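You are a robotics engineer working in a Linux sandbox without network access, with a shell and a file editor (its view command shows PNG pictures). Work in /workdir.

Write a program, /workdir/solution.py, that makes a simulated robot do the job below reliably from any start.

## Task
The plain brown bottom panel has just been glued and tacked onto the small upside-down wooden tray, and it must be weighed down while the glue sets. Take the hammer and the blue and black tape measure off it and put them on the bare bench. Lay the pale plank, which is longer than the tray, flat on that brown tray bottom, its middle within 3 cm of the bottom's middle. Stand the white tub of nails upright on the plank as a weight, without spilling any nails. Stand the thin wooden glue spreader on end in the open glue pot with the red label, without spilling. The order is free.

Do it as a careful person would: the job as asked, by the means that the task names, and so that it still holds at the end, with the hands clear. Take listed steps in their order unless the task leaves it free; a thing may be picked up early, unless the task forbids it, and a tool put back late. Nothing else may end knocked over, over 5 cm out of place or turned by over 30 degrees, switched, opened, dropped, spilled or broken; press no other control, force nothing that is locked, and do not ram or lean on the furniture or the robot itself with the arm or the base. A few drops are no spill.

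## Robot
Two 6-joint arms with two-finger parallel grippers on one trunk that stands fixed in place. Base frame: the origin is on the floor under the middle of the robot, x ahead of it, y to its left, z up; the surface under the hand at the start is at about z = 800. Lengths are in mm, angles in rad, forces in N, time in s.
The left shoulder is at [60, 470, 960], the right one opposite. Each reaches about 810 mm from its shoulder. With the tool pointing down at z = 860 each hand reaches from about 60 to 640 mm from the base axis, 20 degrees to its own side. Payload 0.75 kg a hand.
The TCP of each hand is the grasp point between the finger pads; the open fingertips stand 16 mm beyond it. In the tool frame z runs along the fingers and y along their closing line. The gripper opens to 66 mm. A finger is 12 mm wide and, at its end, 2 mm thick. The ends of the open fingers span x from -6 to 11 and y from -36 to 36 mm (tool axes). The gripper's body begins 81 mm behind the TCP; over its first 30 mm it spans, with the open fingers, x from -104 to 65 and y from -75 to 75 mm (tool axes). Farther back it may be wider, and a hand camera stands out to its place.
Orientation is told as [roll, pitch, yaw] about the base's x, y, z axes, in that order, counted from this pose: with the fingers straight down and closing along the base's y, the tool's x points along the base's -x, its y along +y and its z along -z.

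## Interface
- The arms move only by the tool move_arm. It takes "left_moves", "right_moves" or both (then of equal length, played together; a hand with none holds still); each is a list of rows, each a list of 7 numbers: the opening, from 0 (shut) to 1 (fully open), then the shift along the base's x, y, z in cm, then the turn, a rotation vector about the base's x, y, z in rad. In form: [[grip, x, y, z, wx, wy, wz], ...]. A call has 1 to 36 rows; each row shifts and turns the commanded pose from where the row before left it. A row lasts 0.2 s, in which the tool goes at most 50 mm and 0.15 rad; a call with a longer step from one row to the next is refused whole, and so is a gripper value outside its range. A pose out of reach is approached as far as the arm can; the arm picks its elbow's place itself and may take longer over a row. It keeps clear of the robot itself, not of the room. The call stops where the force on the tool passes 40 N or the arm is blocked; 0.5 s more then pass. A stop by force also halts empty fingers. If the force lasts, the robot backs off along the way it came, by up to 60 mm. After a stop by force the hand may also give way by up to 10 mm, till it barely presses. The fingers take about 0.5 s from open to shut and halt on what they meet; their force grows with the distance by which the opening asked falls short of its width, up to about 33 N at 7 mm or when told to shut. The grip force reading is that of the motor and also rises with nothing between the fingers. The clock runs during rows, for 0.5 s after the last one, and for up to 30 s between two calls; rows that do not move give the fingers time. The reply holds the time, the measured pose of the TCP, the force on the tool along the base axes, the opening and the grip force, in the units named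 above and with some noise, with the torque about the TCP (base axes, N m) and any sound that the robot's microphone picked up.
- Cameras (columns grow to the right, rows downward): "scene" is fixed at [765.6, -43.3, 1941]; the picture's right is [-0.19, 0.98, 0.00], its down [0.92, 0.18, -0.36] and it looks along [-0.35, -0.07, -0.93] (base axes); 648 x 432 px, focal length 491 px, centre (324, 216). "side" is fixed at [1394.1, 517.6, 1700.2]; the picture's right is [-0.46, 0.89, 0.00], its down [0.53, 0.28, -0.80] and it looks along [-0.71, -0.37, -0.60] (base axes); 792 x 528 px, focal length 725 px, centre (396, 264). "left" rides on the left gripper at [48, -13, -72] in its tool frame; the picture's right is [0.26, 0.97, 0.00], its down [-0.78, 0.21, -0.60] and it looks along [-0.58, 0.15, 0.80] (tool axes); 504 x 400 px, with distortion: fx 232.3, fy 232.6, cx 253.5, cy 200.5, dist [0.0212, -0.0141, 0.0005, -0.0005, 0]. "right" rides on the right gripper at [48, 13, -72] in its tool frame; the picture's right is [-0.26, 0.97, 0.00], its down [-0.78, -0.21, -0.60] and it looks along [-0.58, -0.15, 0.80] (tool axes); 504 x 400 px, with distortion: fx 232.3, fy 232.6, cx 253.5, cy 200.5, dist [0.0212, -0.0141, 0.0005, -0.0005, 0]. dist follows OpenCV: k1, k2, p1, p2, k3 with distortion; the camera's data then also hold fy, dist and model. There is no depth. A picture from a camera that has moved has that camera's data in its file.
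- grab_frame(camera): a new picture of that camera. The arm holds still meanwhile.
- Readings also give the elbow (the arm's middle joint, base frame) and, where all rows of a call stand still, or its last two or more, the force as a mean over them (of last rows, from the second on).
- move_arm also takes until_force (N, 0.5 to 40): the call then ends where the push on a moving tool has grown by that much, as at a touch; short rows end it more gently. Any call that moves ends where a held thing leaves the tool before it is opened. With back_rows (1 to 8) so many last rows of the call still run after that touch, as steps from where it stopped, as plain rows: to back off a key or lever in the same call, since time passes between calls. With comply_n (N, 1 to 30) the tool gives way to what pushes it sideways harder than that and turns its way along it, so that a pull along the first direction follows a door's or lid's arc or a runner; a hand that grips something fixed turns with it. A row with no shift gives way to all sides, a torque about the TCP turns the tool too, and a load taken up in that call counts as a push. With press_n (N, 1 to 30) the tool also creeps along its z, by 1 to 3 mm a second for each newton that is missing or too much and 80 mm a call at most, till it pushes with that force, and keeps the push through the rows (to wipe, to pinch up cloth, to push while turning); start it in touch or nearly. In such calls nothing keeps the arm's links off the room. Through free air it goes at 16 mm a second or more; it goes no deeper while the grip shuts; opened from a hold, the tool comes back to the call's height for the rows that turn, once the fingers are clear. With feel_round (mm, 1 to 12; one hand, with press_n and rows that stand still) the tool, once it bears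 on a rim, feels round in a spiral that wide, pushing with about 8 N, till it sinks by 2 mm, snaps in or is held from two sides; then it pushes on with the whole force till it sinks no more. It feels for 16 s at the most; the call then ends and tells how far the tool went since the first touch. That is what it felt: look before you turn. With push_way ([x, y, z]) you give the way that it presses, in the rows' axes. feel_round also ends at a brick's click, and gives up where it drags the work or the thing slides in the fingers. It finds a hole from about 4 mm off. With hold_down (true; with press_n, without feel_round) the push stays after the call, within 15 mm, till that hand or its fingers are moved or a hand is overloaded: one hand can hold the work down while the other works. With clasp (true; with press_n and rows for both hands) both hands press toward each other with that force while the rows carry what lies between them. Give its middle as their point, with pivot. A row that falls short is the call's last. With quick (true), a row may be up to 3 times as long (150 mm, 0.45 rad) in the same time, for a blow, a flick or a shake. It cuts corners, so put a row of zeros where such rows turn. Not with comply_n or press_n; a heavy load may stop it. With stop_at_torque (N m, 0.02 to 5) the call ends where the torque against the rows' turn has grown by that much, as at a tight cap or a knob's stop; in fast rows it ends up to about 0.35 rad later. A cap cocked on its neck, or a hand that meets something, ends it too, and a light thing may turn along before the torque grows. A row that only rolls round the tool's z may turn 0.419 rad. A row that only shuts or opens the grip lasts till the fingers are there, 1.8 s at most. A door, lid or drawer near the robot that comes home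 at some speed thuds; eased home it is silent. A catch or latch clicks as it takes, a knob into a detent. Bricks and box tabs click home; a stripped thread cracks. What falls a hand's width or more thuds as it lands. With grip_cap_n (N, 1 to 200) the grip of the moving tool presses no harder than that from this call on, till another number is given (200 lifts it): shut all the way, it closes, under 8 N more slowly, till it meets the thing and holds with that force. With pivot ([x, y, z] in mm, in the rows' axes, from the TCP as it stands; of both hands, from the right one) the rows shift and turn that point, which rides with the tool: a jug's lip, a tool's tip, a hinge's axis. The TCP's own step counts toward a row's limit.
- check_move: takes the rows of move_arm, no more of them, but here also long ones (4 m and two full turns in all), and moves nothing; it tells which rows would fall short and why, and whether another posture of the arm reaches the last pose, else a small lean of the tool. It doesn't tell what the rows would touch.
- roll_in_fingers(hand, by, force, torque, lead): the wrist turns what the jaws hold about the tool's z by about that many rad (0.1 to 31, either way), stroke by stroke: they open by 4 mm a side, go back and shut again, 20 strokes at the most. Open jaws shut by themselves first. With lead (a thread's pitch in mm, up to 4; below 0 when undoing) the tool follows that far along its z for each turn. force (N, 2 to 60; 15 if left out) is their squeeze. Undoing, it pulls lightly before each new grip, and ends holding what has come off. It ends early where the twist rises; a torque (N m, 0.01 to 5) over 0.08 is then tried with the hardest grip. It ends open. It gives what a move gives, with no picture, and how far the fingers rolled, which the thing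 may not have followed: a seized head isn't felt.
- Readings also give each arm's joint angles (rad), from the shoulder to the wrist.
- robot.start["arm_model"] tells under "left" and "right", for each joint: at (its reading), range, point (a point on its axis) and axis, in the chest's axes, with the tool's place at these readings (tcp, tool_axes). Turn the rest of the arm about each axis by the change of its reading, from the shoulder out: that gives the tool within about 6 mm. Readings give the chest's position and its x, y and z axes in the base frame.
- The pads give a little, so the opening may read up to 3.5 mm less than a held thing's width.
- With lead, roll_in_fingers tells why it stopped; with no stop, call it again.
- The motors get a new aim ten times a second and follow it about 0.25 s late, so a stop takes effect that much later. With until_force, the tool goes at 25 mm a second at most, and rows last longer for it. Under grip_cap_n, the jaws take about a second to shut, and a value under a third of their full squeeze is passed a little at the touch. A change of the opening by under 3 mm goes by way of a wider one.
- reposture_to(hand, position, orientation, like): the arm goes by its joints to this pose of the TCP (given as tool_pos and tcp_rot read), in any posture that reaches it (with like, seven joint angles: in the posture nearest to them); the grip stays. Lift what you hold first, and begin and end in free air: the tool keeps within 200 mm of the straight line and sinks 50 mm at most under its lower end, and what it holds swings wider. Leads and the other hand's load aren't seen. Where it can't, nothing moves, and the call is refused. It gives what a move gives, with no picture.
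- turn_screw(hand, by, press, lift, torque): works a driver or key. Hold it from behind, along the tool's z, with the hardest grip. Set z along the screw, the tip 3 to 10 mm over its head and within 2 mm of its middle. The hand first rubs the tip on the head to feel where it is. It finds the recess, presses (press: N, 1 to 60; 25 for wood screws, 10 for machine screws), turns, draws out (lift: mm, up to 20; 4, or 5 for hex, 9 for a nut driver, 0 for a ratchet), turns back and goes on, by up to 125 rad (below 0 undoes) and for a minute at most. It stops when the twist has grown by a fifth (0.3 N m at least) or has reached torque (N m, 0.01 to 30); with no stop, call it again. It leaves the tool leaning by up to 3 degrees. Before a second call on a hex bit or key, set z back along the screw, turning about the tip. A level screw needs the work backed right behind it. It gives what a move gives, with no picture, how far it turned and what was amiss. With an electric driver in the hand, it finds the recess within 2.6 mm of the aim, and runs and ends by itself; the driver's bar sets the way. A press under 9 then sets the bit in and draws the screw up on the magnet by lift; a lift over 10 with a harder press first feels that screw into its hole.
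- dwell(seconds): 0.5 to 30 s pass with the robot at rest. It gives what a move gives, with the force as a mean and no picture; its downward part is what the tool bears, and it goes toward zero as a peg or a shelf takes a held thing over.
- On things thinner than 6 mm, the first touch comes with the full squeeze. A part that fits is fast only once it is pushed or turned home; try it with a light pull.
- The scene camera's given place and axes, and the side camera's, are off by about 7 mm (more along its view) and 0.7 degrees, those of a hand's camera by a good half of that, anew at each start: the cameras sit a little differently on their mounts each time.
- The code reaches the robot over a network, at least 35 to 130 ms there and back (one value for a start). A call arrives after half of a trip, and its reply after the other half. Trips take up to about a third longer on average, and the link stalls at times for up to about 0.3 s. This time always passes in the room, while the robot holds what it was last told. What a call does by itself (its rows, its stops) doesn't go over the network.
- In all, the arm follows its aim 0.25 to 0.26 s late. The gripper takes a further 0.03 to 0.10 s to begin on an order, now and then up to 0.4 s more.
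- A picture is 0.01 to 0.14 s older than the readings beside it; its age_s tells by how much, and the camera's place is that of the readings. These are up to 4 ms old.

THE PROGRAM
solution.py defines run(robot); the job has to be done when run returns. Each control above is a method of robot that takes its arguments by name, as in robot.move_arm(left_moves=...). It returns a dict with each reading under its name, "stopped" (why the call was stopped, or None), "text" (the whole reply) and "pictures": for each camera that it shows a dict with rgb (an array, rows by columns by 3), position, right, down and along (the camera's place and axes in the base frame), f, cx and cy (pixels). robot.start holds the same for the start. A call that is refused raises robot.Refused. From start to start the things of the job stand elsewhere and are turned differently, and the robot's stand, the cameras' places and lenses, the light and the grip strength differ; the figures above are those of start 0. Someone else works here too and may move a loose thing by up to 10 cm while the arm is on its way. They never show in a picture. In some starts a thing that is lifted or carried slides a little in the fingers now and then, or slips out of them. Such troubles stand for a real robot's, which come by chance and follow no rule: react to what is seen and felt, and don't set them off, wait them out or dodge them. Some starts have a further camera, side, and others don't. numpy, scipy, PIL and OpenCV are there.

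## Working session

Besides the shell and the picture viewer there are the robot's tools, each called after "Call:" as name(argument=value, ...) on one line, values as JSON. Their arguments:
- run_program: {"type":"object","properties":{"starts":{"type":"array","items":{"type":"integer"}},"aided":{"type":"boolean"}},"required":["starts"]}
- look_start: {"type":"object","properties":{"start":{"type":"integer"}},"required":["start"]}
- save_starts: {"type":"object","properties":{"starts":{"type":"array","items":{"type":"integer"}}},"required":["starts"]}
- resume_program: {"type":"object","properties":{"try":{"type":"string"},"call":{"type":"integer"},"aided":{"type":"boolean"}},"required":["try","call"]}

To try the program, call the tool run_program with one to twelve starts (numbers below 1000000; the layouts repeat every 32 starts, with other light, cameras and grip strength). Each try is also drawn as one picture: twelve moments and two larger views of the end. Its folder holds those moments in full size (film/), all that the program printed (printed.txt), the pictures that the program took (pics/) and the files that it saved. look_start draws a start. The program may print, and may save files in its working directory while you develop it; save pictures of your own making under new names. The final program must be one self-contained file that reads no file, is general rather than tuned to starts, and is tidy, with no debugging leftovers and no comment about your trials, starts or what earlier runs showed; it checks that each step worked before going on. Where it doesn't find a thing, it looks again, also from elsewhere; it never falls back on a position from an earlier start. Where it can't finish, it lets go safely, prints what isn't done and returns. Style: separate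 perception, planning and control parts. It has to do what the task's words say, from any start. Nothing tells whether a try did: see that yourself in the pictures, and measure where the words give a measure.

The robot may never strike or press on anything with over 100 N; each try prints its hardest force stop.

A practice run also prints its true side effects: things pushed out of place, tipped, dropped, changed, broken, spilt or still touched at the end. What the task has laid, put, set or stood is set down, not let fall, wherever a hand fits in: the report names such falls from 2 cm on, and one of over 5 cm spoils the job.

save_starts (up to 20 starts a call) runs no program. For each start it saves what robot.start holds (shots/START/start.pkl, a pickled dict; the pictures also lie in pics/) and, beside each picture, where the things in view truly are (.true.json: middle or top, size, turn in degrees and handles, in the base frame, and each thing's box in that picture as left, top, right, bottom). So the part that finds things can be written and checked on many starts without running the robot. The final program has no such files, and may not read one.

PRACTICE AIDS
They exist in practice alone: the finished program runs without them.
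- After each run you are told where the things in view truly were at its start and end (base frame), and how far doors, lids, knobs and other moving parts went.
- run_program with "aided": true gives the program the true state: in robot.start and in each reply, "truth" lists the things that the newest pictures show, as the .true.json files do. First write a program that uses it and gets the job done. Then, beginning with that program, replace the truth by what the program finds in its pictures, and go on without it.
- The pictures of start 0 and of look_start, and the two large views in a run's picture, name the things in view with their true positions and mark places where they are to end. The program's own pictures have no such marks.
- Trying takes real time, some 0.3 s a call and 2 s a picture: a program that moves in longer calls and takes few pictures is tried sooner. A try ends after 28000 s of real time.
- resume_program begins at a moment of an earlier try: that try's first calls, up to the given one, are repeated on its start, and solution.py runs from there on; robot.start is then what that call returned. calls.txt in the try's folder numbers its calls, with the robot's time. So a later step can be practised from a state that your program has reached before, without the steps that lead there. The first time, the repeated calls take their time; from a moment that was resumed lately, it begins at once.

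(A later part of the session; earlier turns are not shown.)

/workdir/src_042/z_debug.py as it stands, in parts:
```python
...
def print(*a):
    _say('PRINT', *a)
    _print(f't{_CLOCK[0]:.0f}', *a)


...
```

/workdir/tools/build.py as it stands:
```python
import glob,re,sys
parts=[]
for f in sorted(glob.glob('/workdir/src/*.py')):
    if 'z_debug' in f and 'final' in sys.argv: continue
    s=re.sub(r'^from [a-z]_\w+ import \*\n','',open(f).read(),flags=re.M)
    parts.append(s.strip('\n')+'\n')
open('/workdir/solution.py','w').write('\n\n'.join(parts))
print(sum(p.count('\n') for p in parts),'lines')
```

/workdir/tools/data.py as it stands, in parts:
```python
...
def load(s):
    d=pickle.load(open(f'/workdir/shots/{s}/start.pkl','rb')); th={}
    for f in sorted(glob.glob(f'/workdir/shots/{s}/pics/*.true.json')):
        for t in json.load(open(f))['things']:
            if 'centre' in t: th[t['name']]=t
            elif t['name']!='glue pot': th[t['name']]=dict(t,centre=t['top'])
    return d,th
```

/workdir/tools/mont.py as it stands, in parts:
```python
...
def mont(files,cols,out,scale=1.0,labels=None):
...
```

View /workdir/runs/042_start70275/film.png

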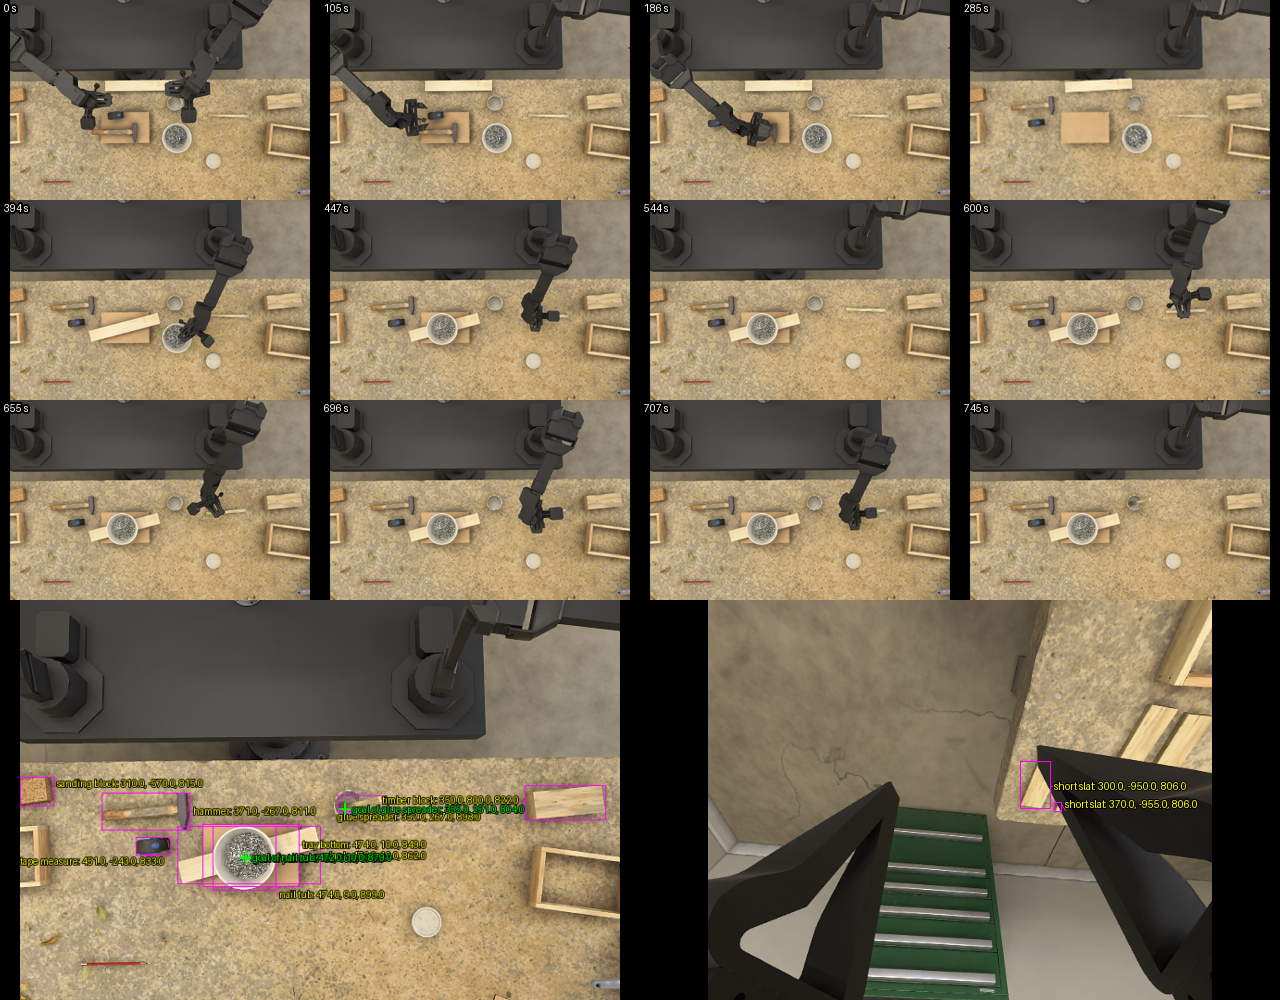

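View /workdir/view/ends.png

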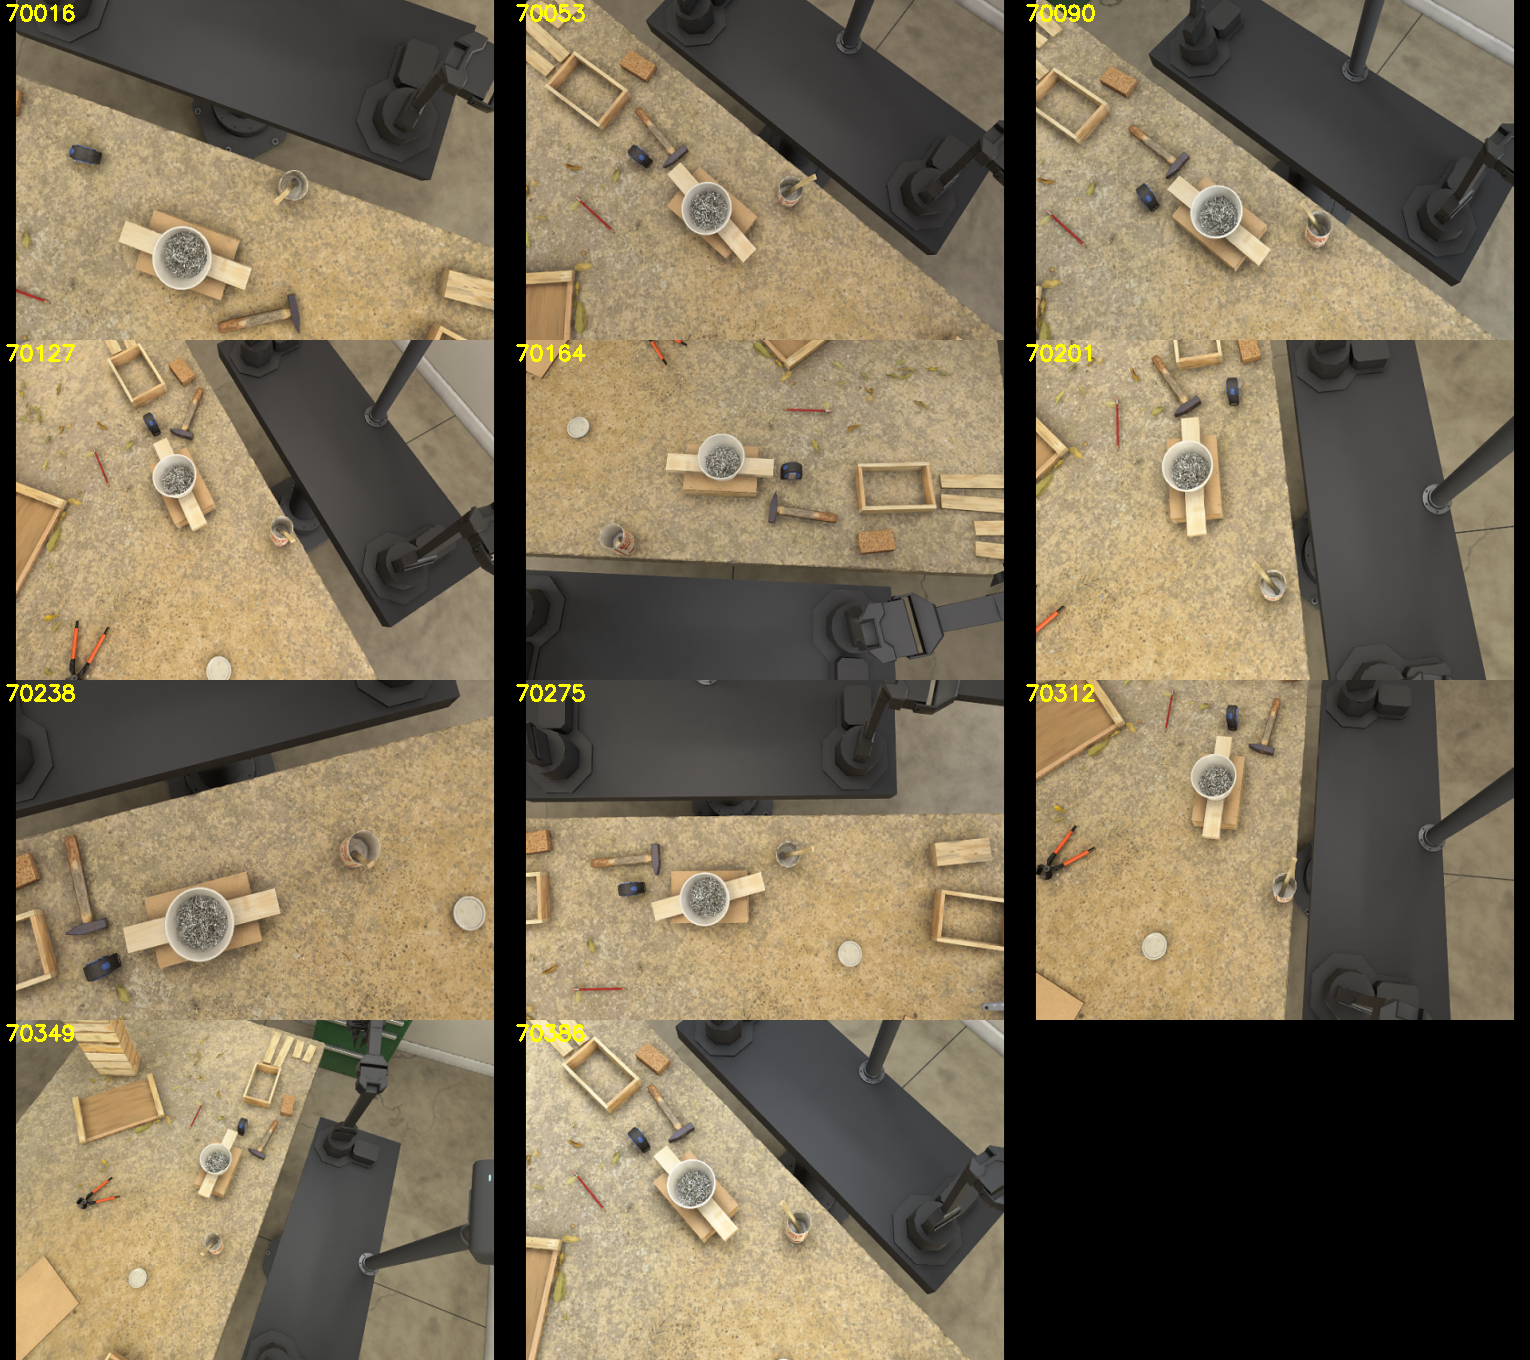

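```bash
cd /workdir && ls runs/042_start70275/pics | grep png | tr '\n' ' '; echo; sed -n 215,394p runs/042_start70275/calls.txt | awk '{printf "%s:%s:%s  ", $1,$2,substr($4,1,1)} END{print ""}'; cat tools/mont.py; cat src/g_plan.py
```

```text
000_left.png 000_right.png 000_scene.png 000_side.png 009_scene.png 012_left.png 014_left.png 018_right.png 021_right.png 028_right.png 029_scene.png 032_right.png 034_scene.png 038_right.png 039_scene.png 044_right.png 045_scene.png 053_right.png 054_scene.png 071_scene.png 075_right.png 076_scene.png 078_right.png 079_scene.png 083_right.png 084_scene.png 088_right.png 089_scene.png 097_right.png 098_scene.png 114_scene.png 117_left.png 118_scene.png 120_left.png 121_scene.png 125_left.png 126_scene.png 131_left.png 132_scene.png 140_scene.png 143_left.png 145_left.png 149_right.png 151_right.png 155_left.png 156_scene.png 158_left.png 159_scene.png 163_left.png 164_scene.png 169_left.png 170_scene.png 178_left.png 179_scene.png 197_scene.png 199_left.png 200_scene.png 202_left.png 203_scene.png 206_left.png 207_scene.png 211_left.png 212_scene.png 219_left.png 220_scene.png 232_scene.png 235_left.png 236_scene.png 238_left.png 239_scene.png 242_left.png 243_scene.png 247_left.png 248_scene.png 250_left.png 257_scene.png 260_left.png 262_left.png 265_right.png 268_right.png 272_left.png 273_scene.png 276_left.png 277_scene.png 281_left.png 282_scene.png 296_scene.png 299_left.png 300_scene.png 302_left.png 303_scene.png 307_left.png 308_scene.png 311_left.png 312_scene.png 322_scene.png 324_left.png 325_scene.png 328_left.png 329_scene.png 333_left.png 334_scene.png 338_left.png 339_scene.png 350_scene.png 352_left.png 353_scene.png 356_left.png 357_scene.png 361_left.png 362_scene.png 373_scene.png 376_left.png 377_scene.png 379_left.png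 380_scene.png 383_left.png 384_scene.png 388_left.png 389_scene.png 391_left.png 399_left.png 400_scene.png 415_scene.png 
215:436.7:g  216:437.1:g  217:439.6:m  218:439.7:g  219:440.1:g  220:442.4:m  221:443.5:m  222:443.6:g  223:443.8:g  224:445.0:m  225:446.0:m  226:446.8:m  227:446.9:g  228:447.1:g  229:448.4:m  230:448.5:g  231:450.6:m  232:451.6:m  233:454.3:m  234:455.2:m  235:459.1:m  236:460.1:m  237:460.1:g  238:468.5:m  239:469.3:m  240:469.4:g  241:473.1:m  242:473.2:g  243:478.9:m  244:482.3:m  245:482.4:g  246:485.9:m  247:486.0:g  248:491.6:m  249:506.3:m  250:509.1:m  251:509.2:g  252:509.5:g  253:513.2:m  254:514.0:m  255:514.0:g  256:514.4:g  257:518.4:m  258:519.5:m  259:520.3:m  260:520.4:g  261:520.7:g  262:521.9:m  263:522.9:m  264:524.0:m  265:525.0:m  266:526.0:m  267:527.8:m  268:528.8:m  269:530.4:m  270:531.4:m  271:532.4:m  272:540.2:m  273:543.0:m  274:543.9:m  275:544.0:g  276:555.0:m  277:556.0:m  278:556.1:g  279:556.7:g  280:561.8:m  281:561.9:g  282:562.3:g  283:567.0:m  284:568.6:m  285:569.4:m  286:569.5:g  287:569.9:g  288:571.1:m  289:572.1:m  290:572.2:g  291:572.5:g  292:573.8:m  293:575.4:m  294:576.4:m  295:578.4:m  296:579.3:m  297:582.1:m  298:583.1:m  299:584.1:m  300:589.7:m  301:589.8:g  302:599.5:m  303:599.6:g  304:600.1:g  305:604.9:m  306:605.6:m  307:605.7:g  308:606.1:g  309:611.4:m  310:613.2:m  311:614.0:m  312:614.1:g  313:614.5:g  314:615.6:m  315:616.6:m  316:617.4:m  317:617.5:g  318:617.7:g  319:619.1:m  320:620.3:m  321:621.5:m  322:623.2:m  323:624.0:m  324:625.0:m  325:627.8:m  326:628.8:m  327:629.8:m  328:633.8:m  329:633.9:g  330:648.1:m  331:648.2:g  332:648.8:g  333:653.0:m  334:654.0:m  335:654.1:g  336:654.7:g  337:659.9:m  338:662.7:m  339:663.5:m  340:663.5:g  341:664.0:g  342:665.2:m  343:666.2:m  344:667.2:m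  345:668.9:m  346:669.9:m  347:672.7:m  348:673.7:m  349:674.7:m  350:679.9:m  351:680.9:m  352:681.0:g  353:694.3:m  354:695.3:m  355:695.4:g  356:695.9:g  357:699.3:m  358:699.4:g  359:699.7:g  360:702.5:m  361:703.5:m  362:703.6:g  363:703.8:g  364:705.0:m  365:706.0:m  366:706.8:m  367:706.8:g  368:707.0:g  369:708.4:m  370:708.5:g  371:710.5:m  372:711.5:m  373:715.7:m  374:716.7:m  375:722.1:m  376:722.9:m  377:723.9:m  378:723.9:g  379:724.1:g  380:728.9:m  381:729.6:m  382:730.4:m  383:731.2:m  384:732.0:m  385:732.8:m  386:733.6:m  387:734.4:m  388:735.1:m  389:735.9:m  390:737.1:m  391:738.1:m  392:740.7:m  393:745.1:m  394:745.2:g  
import cv2,sys,numpy as np
def mont(files,cols,out,scale=1.0,labels=None):
    ims=[cv2.imread(f) if isinstance(f,str) else f for f in files]
    h=max(i.shape[0] for i in ims); w=max(i.shape[1] for i in ims)
    rows=(len(ims)+cols-1)//cols
    M=np.zeros((rows*h,cols*w,3),np.uint8)
    for k,i in enumerate(ims):
        i=i.copy()
        if labels: cv2.putText(i,str(labels[k]),(5,20),0,0.7,(0,255,255),2)
        M[k//cols*h:k//cols*h+i.shape[0],k%cols*w:k%cols*w+i.shape[1]]=i
    if scale!=1: M=cv2.resize(M,None,fx=scale,fy=scale,interpolation=cv2.INTER_AREA if scale<1 else cv2.INTER_CUBIC)
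    cv2.imwrite(out,M)
from f_arm import *


LIFT = 24.0
PARKED = (130, 770, 1120, 1.2)
LOOKOUTS = [[(330, 470, 1070, 0), (330, 400, 1100, -1.2)], [(400, 150, 1040, -2.0), (470, 450, 1040, 1.3)]]


def station(side, x, y, z, yaw):
    """A pose with the fingers down, given for the left hand and mirrored for the right."""
    sign = 1 if side == 'left' else -1
    return frame(about(Z, sign * yaw) @ TOOL_DOWN, (x, sign * y, z))


class Options(NamedTuple):
    """Poses to choose from, each with a cost."""
    poses: np.ndarray
    costs: np.ndarray

    @classmethod
    def of(cls, pairs):
        poses, costs = zip(*pairs)
        return cls(np.array(poses), np.array(costs, float))

    def best(self, count):
        order = np.argsort(self.costs)[:count]
        order = order[np.isfinite(self.costs[order])]
        return Options(self.poses[order], self.costs[order])


class Handling(NamedTuple):
    """How a kind of thing is taken hold of."""
    grasps: Options       # tool poses in the thing's frame
    width: tuple          # what the opening reads with the thing held
    opening: float        # the opening before and after
    standoff: float       # how far the hand backs off to be clear of it
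    speed: float          # mm a row with the thing held
    squares: bool = True        # whether the shutting fingers turn it square to them
    away: Callable = backed     # the way along which the hand backs off


def grasp(tips, azimuth, lean, tilt, opening):
    """A tool pose with the fingertips at a point, or as near as they get above the surface.

    The hand's camera faces the azimuth, the fingers lean that way and tilt across it.
    """
    rotation = about(Z, azimuth) @ about(X, tilt) @ about(Y, -lean) @ TOOL_DOWN
    pose = frame(rotation, tips - rotation @ FINGERTIPS)
    return shift(max(0, 2.5 - apply(pose, finger_skin(opening))[:, 2].min()) * Z) @ pose


ALL_TURNS = frame(about(Z, np.radians(range(0, 360, 15))))
LEANS = np.radians([-28, -20, -10, 0, 10, 20, 28, 34, 40, 46, 52])


def cross_grasps(holds, opening, tilts, skews=(0,)):
    """Grasps across a thing. A hold is a point for the fingertips, the way the thing runs there, and a cost."""
    return Options.of(
        (grasp(tips, way + end + skew, lean, tilt, opening),
         cost + 2 * lean ** 2 + (8 + 6 * cost) * abs(tilt) + 3 * abs(skew))
        for (tips, way, cost), end, lean, tilt, skew in product(holds, (0, np.pi), LEANS, tilts, skews))


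def hammer_grasps(side):
    """Grasps near the hammer's centre of mass: on the neck of the handle, or on the blunt end of the head."""
    holds = [((x, 0, 0), 0, (x - 26) / 10) for x in (26, 33, 42, 54)] + [((0, -28 * side, 0), np.pi / 2, 1.2)]
    return cross_grasps(holds, 48, (0, -0.1, 0.1), (0, -0.2, 0.2, -0.4, 0.4))


def plank_grasps(places, heights, tilts):
    holds = [((x, 0, height), 0, abs(x) / 20 + height / 10 - 0.5) for x, height in product(places, heights)]
    return cross_grasps(holds, 66, tilts)


def rim_grasps(depth=27.0):
    """Grasps on the tub's sloping wall, with the part of the fingers that overlaps it centred on its curve."""
    def pose(angle, way, lean):
        tips = (TUB_WALL - TUB_SLOPE * depth, 0.6 * way * depth * np.tan(lean), TUB.height - depth)
        return grasp(about(Z, angle) @ tips, angle + way * np.pi / 2, lean, way * TUB_SLOPE, 26)

    return Options.of((pose(angle, way, lean), 3 * lean ** 2)
                      for angle, way, lean in product(np.radians(range(0, 360, 15)), (1, -1), LEANS))


def chord_grasps(side):
    """Grasps on the toppled tape measure, which is wider than the jaws, along the chords that fit between them.

    The fingers lean so that the edges with which they touch it stand upright.
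    """
    chords = [(-7.8, -18.8, -1.95, 0), (22.1, 1.4, 0.05, 0.5), (19.8, 5.3, 0.25, 0.6), (23, -7, -0.35, 1.2)]
    leans = [(np.pi, 20, 0), (np.pi, 14, 0.5), (np.pi, 27, 0.5), (0, -12, 0), (0, -6, 0.5), (0, -19, 0.5)]
    return Options.of(
        (grasp((x, side * y, 8), side * way + end, np.radians(lean), tilt, 66), cost + more + 8 * abs(tilt))
        for (x, y, way, cost), (end, lean, more), tilt in product(chords, leans, (0, -0.07, 0.07)))


def spreader_grasps():
    """Grasps on the clean part, at best leaning so that the hand stays above the pot once the spreader is upright."""
    holds = [(-42, 0), (-32, 0.6), (-58, 0.4), (-78, 1), (-5, 2), (30, 2.5)]
    leans = [(0, 30, 0), (0, 20, 0.3), (0, 10, 0.9), (0, 0, 1.6), (0, -12, 2.6),
             (np.pi, -25, 1.5), (np.pi, -12, 2), (np.pi, 0, 2.5), (np.pi, 12, 3)]
    return Options.of(
        (grasp((x, 0, 0), azimuth + skew, np.radians(lean), tilt, 40), cost + more + 3 * abs(skew) + 8 * abs(tilt))
        for (x, cost), (azimuth, lean, more), skew, tilt in product(holds, leans, (0, -0.25, 0.25), (0, -0.15, 0.15)))


HANDLING = {
    TAPE: Handling(cross_grasps([((x, 0, 27), 0, abs(x) / 20) for x in (-8, 0, 8)], 58, (0, -0.1, 0.1), (0, -0.2, 0.2)),
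                   (26, 38), 58, 62, 22),
    HAMMERS[0]: Handling(hammer_grasps(1), (15, 33), 48, 50, 20),
    HAMMERS[1]: Handling(hammer_grasps(-1), (15, 33), 48, 50, 20),
    TOPPLED_TAPES[0]: Handling(chord_grasps(1), (44, 64), 66, 45, 16, False),
    TOPPLED_TAPES[1]: Handling(chord_grasps(-1), (44, 64), 66, 45, 16, False),
    PLANK: Handling(plank_grasps(range(-45, 46, 15), (5, 10), np.linspace(-0.2, 0.2, 7)), (47, 59), 66, 45, 20),
    TUB: Handling(rim_grasps(), (1, 9), 26, 52, 14, False, drawn_up),
    **dict.fromkeys(SPREADERS, Handling(spreader_grasps(), (4, 22), 40, 45, 22))}


class Goal(NamedTuple):
    """Where a thing may be set down."""
    places: Options
    on: tuple = ()                # the thing that it goes on or in
    hover: float = LIFT           # the height from which it is lowered there
    retreat: float = 0.0          # how much farther than usual the hand backs off from there
    grasps: Options = None        # grasps to use in place of the usual ones


def displacement(thing, poses):
    """How far a thing has to be shifted, and how far turned, seen from above, to get into each of these poses."""
    return length(poses[:, :2, 3] - thing.place[:2]), np.abs(wrapped(heading(poses) - heading(thing.pose)))


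def bench_goal(world, thing, arms, reserved=(), shunned=()):
    """Bare bench near a thing, within reach of these arms and out of the way of what is still to be done."""
    shape = thing.shape
    turns = np.radians(range(0, 360, 15) if shape.period else [0])
    poses = frame(about(Z, heading(thing.pose) + turns), level_grid((280, -700), (760, 700), 15).reshape(-1, 1, 3))
    poses = poses[world.room(thing.name, apply(poses, [shape.middle])[..., 0, :]) > 20]
    distances, swings = displacement(thing, poses)
    costs = distances / 150 + 0.4 * swings
    for arm in arms:
        distance = length(poses[:, :2, 3] - arm.shoulder[:2])
        costs += 4 * ramp(distance, 520, 740) + ramp(distance, 330, 230)
    for place, radius in shunned:
        costs += 3 * ramp(length(apply(poses, [shape.middle])[:, 0, :2] - place), radius + 60, radius - 60)
    others = [other for other in world.things.values() if other.name != thing.name]
    for other in (other for other in others if other.shape in (TUB, POT)):
        way = np.linspace(thing.middle, apply(poses, [shape.middle])[:, 0], 12)
        costs += 3 * ramp(length((way - other.place)[..., :2]).min(0) - other.shape.radius, 60, 10)
    outline = shape.skin[np.unique(np.round(shape.skin / (20, 20, 40)), axis=0, return_index=True)[1]]
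    room = world.room(thing.name, apply(poses, outline[outline[:, 2] < 25])).min(-1)
    poses, costs = Options(poses, np.where(room > 12, costs + ramp(room, 40, 12), np.inf)).best(2500)
    for other in others + list(reserved):
        gaps = clearance(poses, outline, other.bodies)
        costs += np.where(gaps > 12, 0.5 * ramp(gaps, 35, 12), np.inf)
        if other.name in ('plank', 'nail tub', 'glue spreader') and other.place[2] < BENCH + 10:
            costs += 3 * ramp(gaps, 15 + 0.7 * shape.height, 12)
    if not shape.period:
        poses, costs = Options(poses, costs).best(60)
        return Goal(Options((poses[:, None] @ ALL_TURNS).reshape(-1, 4, 4), np.repeat(costs, len(ALL_TURNS))))
    return Goal(Options(poses, costs).best(500))


def plank_room(world):
    """The plank as it is to lie on the tray, and the space below it."""
    return [Thing(PLANK, raised(world.things['tray'].pose, height)) for height in (11, TRAY.height)]


def aside_goal(world, thing, arm):
    """A place on the bare bench that is out of the way of the other arm, the plank and a hammer still to follow."""
    reserved = plank_room(world)
    shunned = [(arm.shoulder[:2] * (1, -1), 700)]
    plank, hammer = (world.things.get(name, thing) for name in ('plank', 'hammer'))
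    if hammer.name != thing.name and world.support(hammer):
        places = bench_goal(world, hammer, [arm], reserved, shunned).places
        reserved += [Thing(hammer.shape, pose) for pose in places.poses[:1]]
    if thing.shape.height > TRAY.height:
        shunned.append(((plank.place + world.things['tray'].place)[:2] / 2, 180))
    return bench_goal(world, thing, [arm], reserved, shunned)


def plank_places(tray):
    """On the tray's middle, at best along it."""
    return Options.of(
        (tray.pose @ frame(about(Z, end + skew), (x, y, TRAY.height)), 5 * abs(skew) + np.hypot(x, y) / 8)
        for end, skew, (x, y) in product((0, np.pi), np.radians([0, -7, 7, -14, 14]),
                                         [(0, 0), (12, 0), (-12, 0), (0, 10), (0, -10)]))


def plank_goal(world, thing, arm):
    """On the tray, clear of what stands beside it, and at best without a half turn on the way."""
    poses, costs = plank_places(world.things['tray'])
    gaps = clearance(poses, PLANK.skin, world.bodies('plank', 'tray'))
    costs += ramp(gaps, 25, 12) + ramp(displacement(thing, poses)[1], 0.5 * np.pi, 0.8 * np.pi)
    return Goal(Options(poses, np.where(gaps > 12, costs, np.inf)).best(len(poses)), ('tray',))


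def drag_goal(world, thing, arm):
    """A little aside, for a plank that lies too close against something; it is drawn there by a free end."""
    poses, costs = bench_goal(world, thing, [arm]).places
    distances, swings = displacement(thing, poses)
    near = (distances < 140) & (swings < 0.3)
    by_an_end = plank_grasps((-158, -135, -105, -75, 75, 105, 135, 158), [5], [0])
    return Goal(Options(poses[near], costs[near]), grasps=by_an_end)


def tub_in_the_way(world):
    """Whether the tub stands where the plank is to lie, or leaves it only a poor place."""
    tub, (poses, costs) = world.things['nail tub'], plank_places(world.things['tray'])
    return bool(world.support(tub)) or clearance(poses[costs < 2], PLANK.skin, tub.bodies).max() < 14


def tub_goal(world, thing, arm):
    plank = world.things['plank']
    middle = (inverse(plank.pose) @ world.things['tray'].pose)[0, 3]
    return Goal(Options.of((plank.pose @ shift((middle + x, 0, PLANK.height)) @ turned, abs(x) / 12)
                           for x, turned in product(range(-24, 25, 12), ALL_TURNS)), ('plank',))


def pot_goal(world, thing, arm):
    floor = world.things['glue pot'].place + POT_FLOOR * Z
    tip = thing.shape.middle + thing.shape.corners[:, 0].max() * X
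    return Goal(Options.of((frame(about(Z, angle) @ about(Y, np.pi / 2), floor) @ shift(-tip), 0)
                           for angle in np.radians(range(0, 360, 10))), ('glue pot',), POT.height + 28, 60)


def clearance(poses, points, bodies):
    """For each tool pose, the least distance of points that ride with the tool from the bodies."""
    places = apply(poses, points)
    result = np.full(len(poses), 60.0)
    for body in bodies:
        near = ((places.min(1) < body.high + 40) & (places.max(1) > body.low - 40)).all(-1)
        if near.any():
            result[near] = np.minimum(result[near], body.distance(places[near]).min(-1))
    return result


class Leg(NamedTuple):
    """A move to a pose, either straight or along the arc that the joints make."""
    end: np.ndarray
    by_joints: bool = False

    def path(self, arm, start):
        way = difference(start, self.end)
        count = int(max(length(way[:3]) / 12, length(way[3:]) / 0.06)) + 2
        if not self.by_joints:
            return blend(start, self.end, count)
        first, last = arm.joints(start), arm.joints(self.end)
        return arm.links(np.linspace(first, last, max(count, int(np.abs(last - first).max() / 0.06))))[0]


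class Planner:
    """Chooses grasps, places and clear ways for one arm among the known things.

    failures    the tool poses of grasps that were given up; others are preferred to them
    """

    def __init__(self, arm, world):
        self.arm, self.world, self.failures = arm, world, []

    def obstacles(self, *but):
        return [BENCH_TOP, ROBOT_DECK.at(shift(self.arm.map_shift)), *self.world.bodies(*but)]

    def reachable(self, path):
        turns = np.abs(np.diff(self.arm.joints(path), axis=0))
        tightness = self.arm.tightness(path)
        return (tightness < np.maximum(tightness[:, :1], 1) + 0.03).all() and turns.max() < 0.4

    def route(self, start, end, opening, load=None):
        """The lowest clear way between two poses in free air, with a load given in the tool's frame."""
        bodies = self.obstacles(load and load.name)
        points = np.concatenate([PALM_SKIN, finger_skin(opening)] + ([load.skin] if load else []))
        margin = min(20, clearance(np.array([start, end]), points, bodies).min() - 3)
        low, high = sorted((start[2, 3], end[2, 3]))
        for level in np.r_[np.arange(low, high - 10, 50), high + np.array([0, 15, 30, 50, 75, 105, 140])]:
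            first, last = (raised(pose, max(0, level - pose[2, 3])) for pose in (start, end))
            legs = [Leg(first), Leg(last, not load or load.shape in SPREADERS), Leg(end)]
            if not legs[1].by_joints and length(difference(first, last)[3:]) > 2.95:
                break
            paths = [leg.path(self.arm, before.end) for before, leg in zip([Leg(start), *legs], legs)]
            if all(map(self.reachable, paths)) and clearance(np.concatenate(paths), points, bodies).min() > margin:
                return [leg for leg, path in zip(legs, paths) if not np.allclose(path[0], path[-1], atol=0.01)]
        return None

    def highest(self, pose, most, tightest=0.9):
        """A pose raised by as much, up to a limit, as the arm can."""
        poses = raised(pose, np.linspace(0, most, 11)[:, None])
        tightness = self.arm.tightness(poses).max(0)
        return poses[np.cumprod(tightness[1:] < max(tightest, tightness[0] + 0.12)).sum()]

    def escape(self, start, end):
        """A way up and over everything, for a hand that is too near something for a planned route."""
        return [Leg(self.highest(start, max(end[2, 3] - start[2, 3], 0))), Leg(end, True)]

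    def crowding(self, poses, thing):
        """A cost for going in to these tool poses round a thing, and out again; infinite if the hand would touch."""
        handling = HANDLING[thing.shape]
        fingers = finger_skin(handling.opening)
        bodies = self.obstacles(thing.name)
        beside = [body for body in bodies if body.high[2] > thing.place[2] + 3]
        stages = [handling.away(poses, share * handling.standoff) for share in (0, 0.5, 1)]
        gaps = np.min([clearance(stage, fingers, beside) for stage in stages]
                      + [clearance(stage, PALM_SKIN, bodies + thing.bodies) - 5 for stage in stages], 0)
        return np.where(gaps > 1.5, ramp(gaps, 20, 8) + 4 * ramp(gaps, 8, 1.5), np.inf)

    def grasps(self, thing, goal):
        """The workable grasps of a thing that promise best for taking it to a goal, as tool poses in its frame."""
        handling = HANDLING[thing.shape]
        grasps, costs = goal.grasps or handling.grasps
        poses = thing.pose @ grasps
        for failure in self.failures:
            costs = costs + ramp(length(difference(poses, failure) / STEP_SCALE), 70, 0)
        stages = poses, handling.away(poses, handling.standoff), raised(poses, 30)
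        grasps, costs = Options(grasps, costs + np.max([self.arm.strain(stage) for stage in stages], 0)).best(700)
        if not len(grasps):
            return Options(grasps, costs)
        some = np.s_[::len(goal.places.poses) // 50 + 1]
        hovers = raised(goal.places.poses[some] @ grasps[:, None], goal.hover)
        onward = np.minimum((goal.places.costs[some] + self.arm.strain(hovers)).min(1), 12)
        kept = np.argsort(costs + onward)[:300]
        grasps, onward = grasps[kept], onward[kept]
        costs = costs[kept] + self.crowding(thing.pose @ grasps, thing)
        for share in () if thing.shape is TUB else (0, 0.3, 0.6):
            stage = backed(grasps, share * handling.standoff)
            costs[clearance(stage, finger_skin(handling.opening), thing.shape.bodies) < 2.5] = np.inf
        kept = np.argsort(costs + onward)[:min(60, np.isfinite(costs).sum())]
        return Options(grasps[kept], costs[kept])

    def deliveries(self, shape, starts, holds, goal):
        """Workable ways to take a thing to its goal, the best first.

        starts are the tool's poses once it is lifted, holds the tool's poses in the thing's frame.
        Yields (cost, index of the hold, place, route to above the place).
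        """
        if not len(goal.places.poses):
            return
        handling = HANDLING[shape]
        ends = goal.places.poses @ holds[:, None]
        hovers = raised(ends, goal.hover)
        travel = length(self.arm.joints(hovers) - self.arm.joints(starts.poses)[:, None])
        strain = np.maximum(self.arm.strain(ends), self.arm.strain(hovers))
        costs = starts.costs[:, None] + goal.places.costs + 0.3 * travel + strain
        checked = routed = 0
        for flat in np.argsort(costs, axis=None):
            i, j = np.unravel_index(flat, costs.shape)
            checked += 1
            if not np.isfinite(costs[i, j]) or checked > 600 or routed > 30:
                return
            placed = Thing(shape, goal.places.poses[j])
            cost = costs[i, j] + self.crowding(ends[i, j][None], placed)[0]
            if np.isfinite(cost + self.arm.strain(handling.away(ends[i, j], handling.standoff + goal.retreat))):
                routed += 1
                load = Thing(shape, inverse(holds[i]))
                route = self.route(starts.poses[i], hovers[i, j], handling.width[1], load)
                if route is not None:
                    yield cost, i, placed, route

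    def transfer(self, thing, goal):
        """The cheapest of the first few plans that take a thing to its goal: (cost, grasp), or None."""
        grasps = self.grasps(thing, goal) if len(goal.places.poses) else goal.places
        if not len(grasps.poses):
            return None
        lifted = Options(raised(thing.pose @ grasps.poses, LIFT), grasps.costs)
        plans = [(cost, grasps.poses[i]) for cost, i, _, _ in
                 islice(self.deliveries(thing.shape, lifted, aligned(thing.shape, grasps.poses), goal), 4)]
        return min(plans, key=lambda plan: plan[0], default=None)

    def delivery(self, tool, load, goal):
        """The best way on to its goal for a thing that is held: (the thing as placed, route), or None."""
        ways = self.deliveries(load.shape, Options(tool[None], np.zeros(1)), inverse(load.pose)[None], goal)
        best = min(islice(ways, 4), key=lambda way: way[0], default=None)
        return best and best[2:]


def aligned(shape, grasps):
    """Grasps as they turn out once the fingers have squared a flat-sided thing."""
    if not HANDLING[shape].squares:
        return grasps
    square = about(Z, -wrapped(np.arctan2(grasps[..., 1, 1], grasps[..., 0, 1]), np.pi / 2))
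    tips = grasps[..., :3, :3] @ FINGERTIPS + grasps[..., :3, 3]
    return shift(tips) @ frame(square) @ shift(-tips) @ grasps


class Plan(NamedTuple):
    cost: float
    side: str
    grasp: np.ndarray
    goal: Callable                # gives the goal from the world as it then is


def best_plan(planners, thing, goal_for):
    """The cheapest plan of either arm. goal_for(world, thing, arm) gives the goal."""
    plans = []
    for planner in planners:
        found = planner.transfer(thing, goal_for(planner.world, thing, planner.arm))
        if found:
            plans.append(Plan(found[0], planner.arm.side, found[1], goal_for))
    return min(plans, key=lambda plan: plan.cost, default=None)


def plan_step(planners, thing, goal_for):
    """Plan to take a thing to its goal; or, if that is hard, to a spot on the bench from which it is easy."""
    best = best_plan(planners, thing, goal_for)
    if goal_for is aside_goal or (best and best.cost < 4):
        return best
    world, tried = planners[0].world, []
    reserved = [] if thing.shape is PLANK else plank_room(world)
    for pose in bench_goal(world, thing, [planner.arm for planner in planners], reserved).places.poses:
        if len(tried) == 8 or any(length(pose[:2, 3] - other) < 50 for other in tried + [thing.place[:2]]):
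            continue
        tried.append(pose[:2, 3])
        second = best_plan(planners, Thing(thing.shape, pose), goal_for)
        first = second and best_plan(planners, thing, partial(spot_goal, pose))
        if first and (not best or first.cost + second.cost + 1 < best.cost):
            best = first._replace(cost=first.cost + second.cost + 1)
    return best_plan(planners, thing, drag_goal) if not best and thing.shape is PLANK else best


def spot_goal(pose, world, thing, arm):
    return Goal(Options.of((pose @ turned, 0) for turned in ALL_TURNS[:1 if thing.shape.period else None]))
```

```bash
cd /workdir/tools && python3 -c "
from mont import *
d='/workdir/runs/042_start70275/pics/'
n=['247_left','260_left','276_left','281_left','302_left','307_left','311_left','328_left','333_left','338_left','356_left','361_left','379_left','383_left','388_left','399_left']
mont([d+x+'.png' for x in n],4,'/workdir/view/f.png',0.95,n)
"
```

```text
(no output)
```

View /workdir/view/f.png

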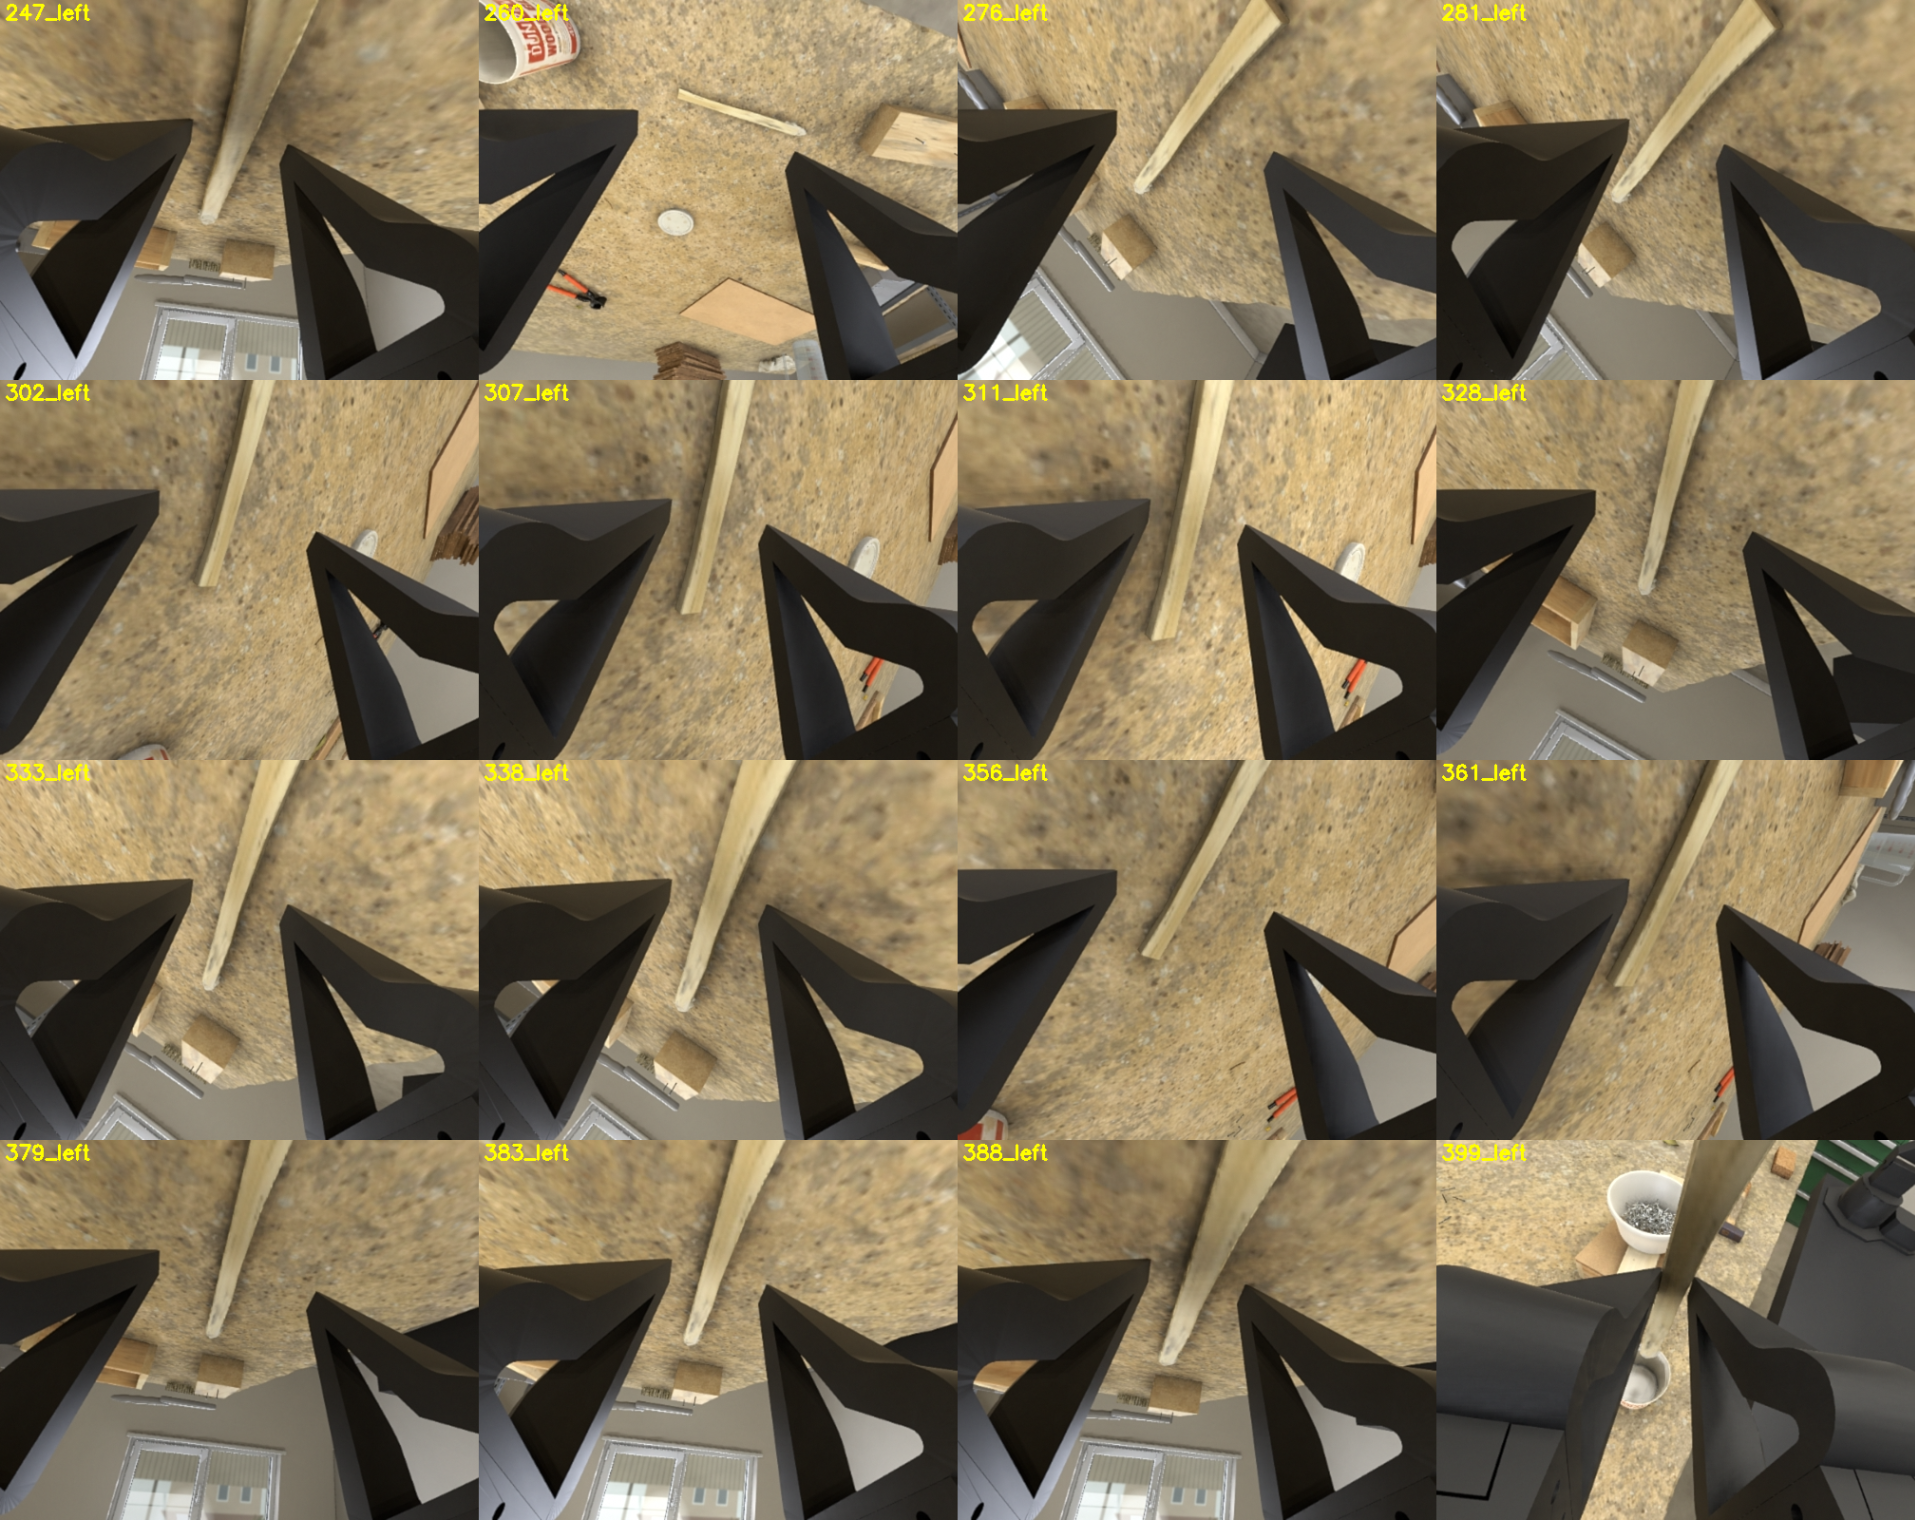

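```bash
cd /workdir/tools && python3 -c "
from mont import *
d='/workdir/runs/042_start70275/pics/'
n=['248_scene','277_scene','282_scene','296_scene','308_scene','312_scene','322_scene','334_scene','339_scene','350_scene','362_scene','373_scene']
mont([cv2.resize(cv2.imread(d+x+'.png')[60:300,300:600],None,fx=1.6,fy=1.6) for x in n],4,'/workdir/view/f.png',1,n)
import json
for x in ['238','242','247','276','281','302','307','311','328','333','338','356','361','379','383','388']:
    p=json.load(open(d+x+'_left.json')); print(x,p['position'],p['along'])
"; cd /workdir; python3 tools/build.py
```

```text
238 [429.1, 378.3, 898.7] [-0.0799, 0.9191, -0.3859]
242 [428.6, 387.6, 885.6] [-0.0755, 0.9193, -0.3861]
247 [429.0, 401.1, 859.4] [-0.0766, 0.9181, -0.3888]
276 [351.7, 369.7, 902.7] [0.0716, 0.8262, -0.5588]
281 [360.8, 375.3, 896.5] [0.0616, 0.8222, -0.5658]
302 [298.8, 464.7, 913.8] [0.6912, -0.2945, -0.6599]
307 [313.1, 467.6, 904.5] [0.6439, -0.2544, -0.7215]
311 [324.5, 473.0, 889.9] [0.645, -0.2534, -0.7209]
328 [370.5, 385.1, 917.3] [0.0766, 0.8209, -0.5659]
333 [368.7, 383.7, 908.0] [0.1353, 0.7979, -0.5873]
338 [379.5, 392.4, 882.3] [0.1288, 0.7974, -0.5896]
356 [328.6, 456.8, 926.4] [0.6828, -0.1679, -0.7111]
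361 [317.0, 445.7, 880.8] [0.8467, -0.0838, -0.5255]
379 [425.0, 369.5, 897.8] [-0.1742, 0.9055, -0.387]
383 [426.9, 378.5, 887.7] [-0.183, 0.9009, -0.3935]
388 [426.5, 393.0, 859.6] [-0.1821, 0.9034, -0.3881]
2115 lines
```

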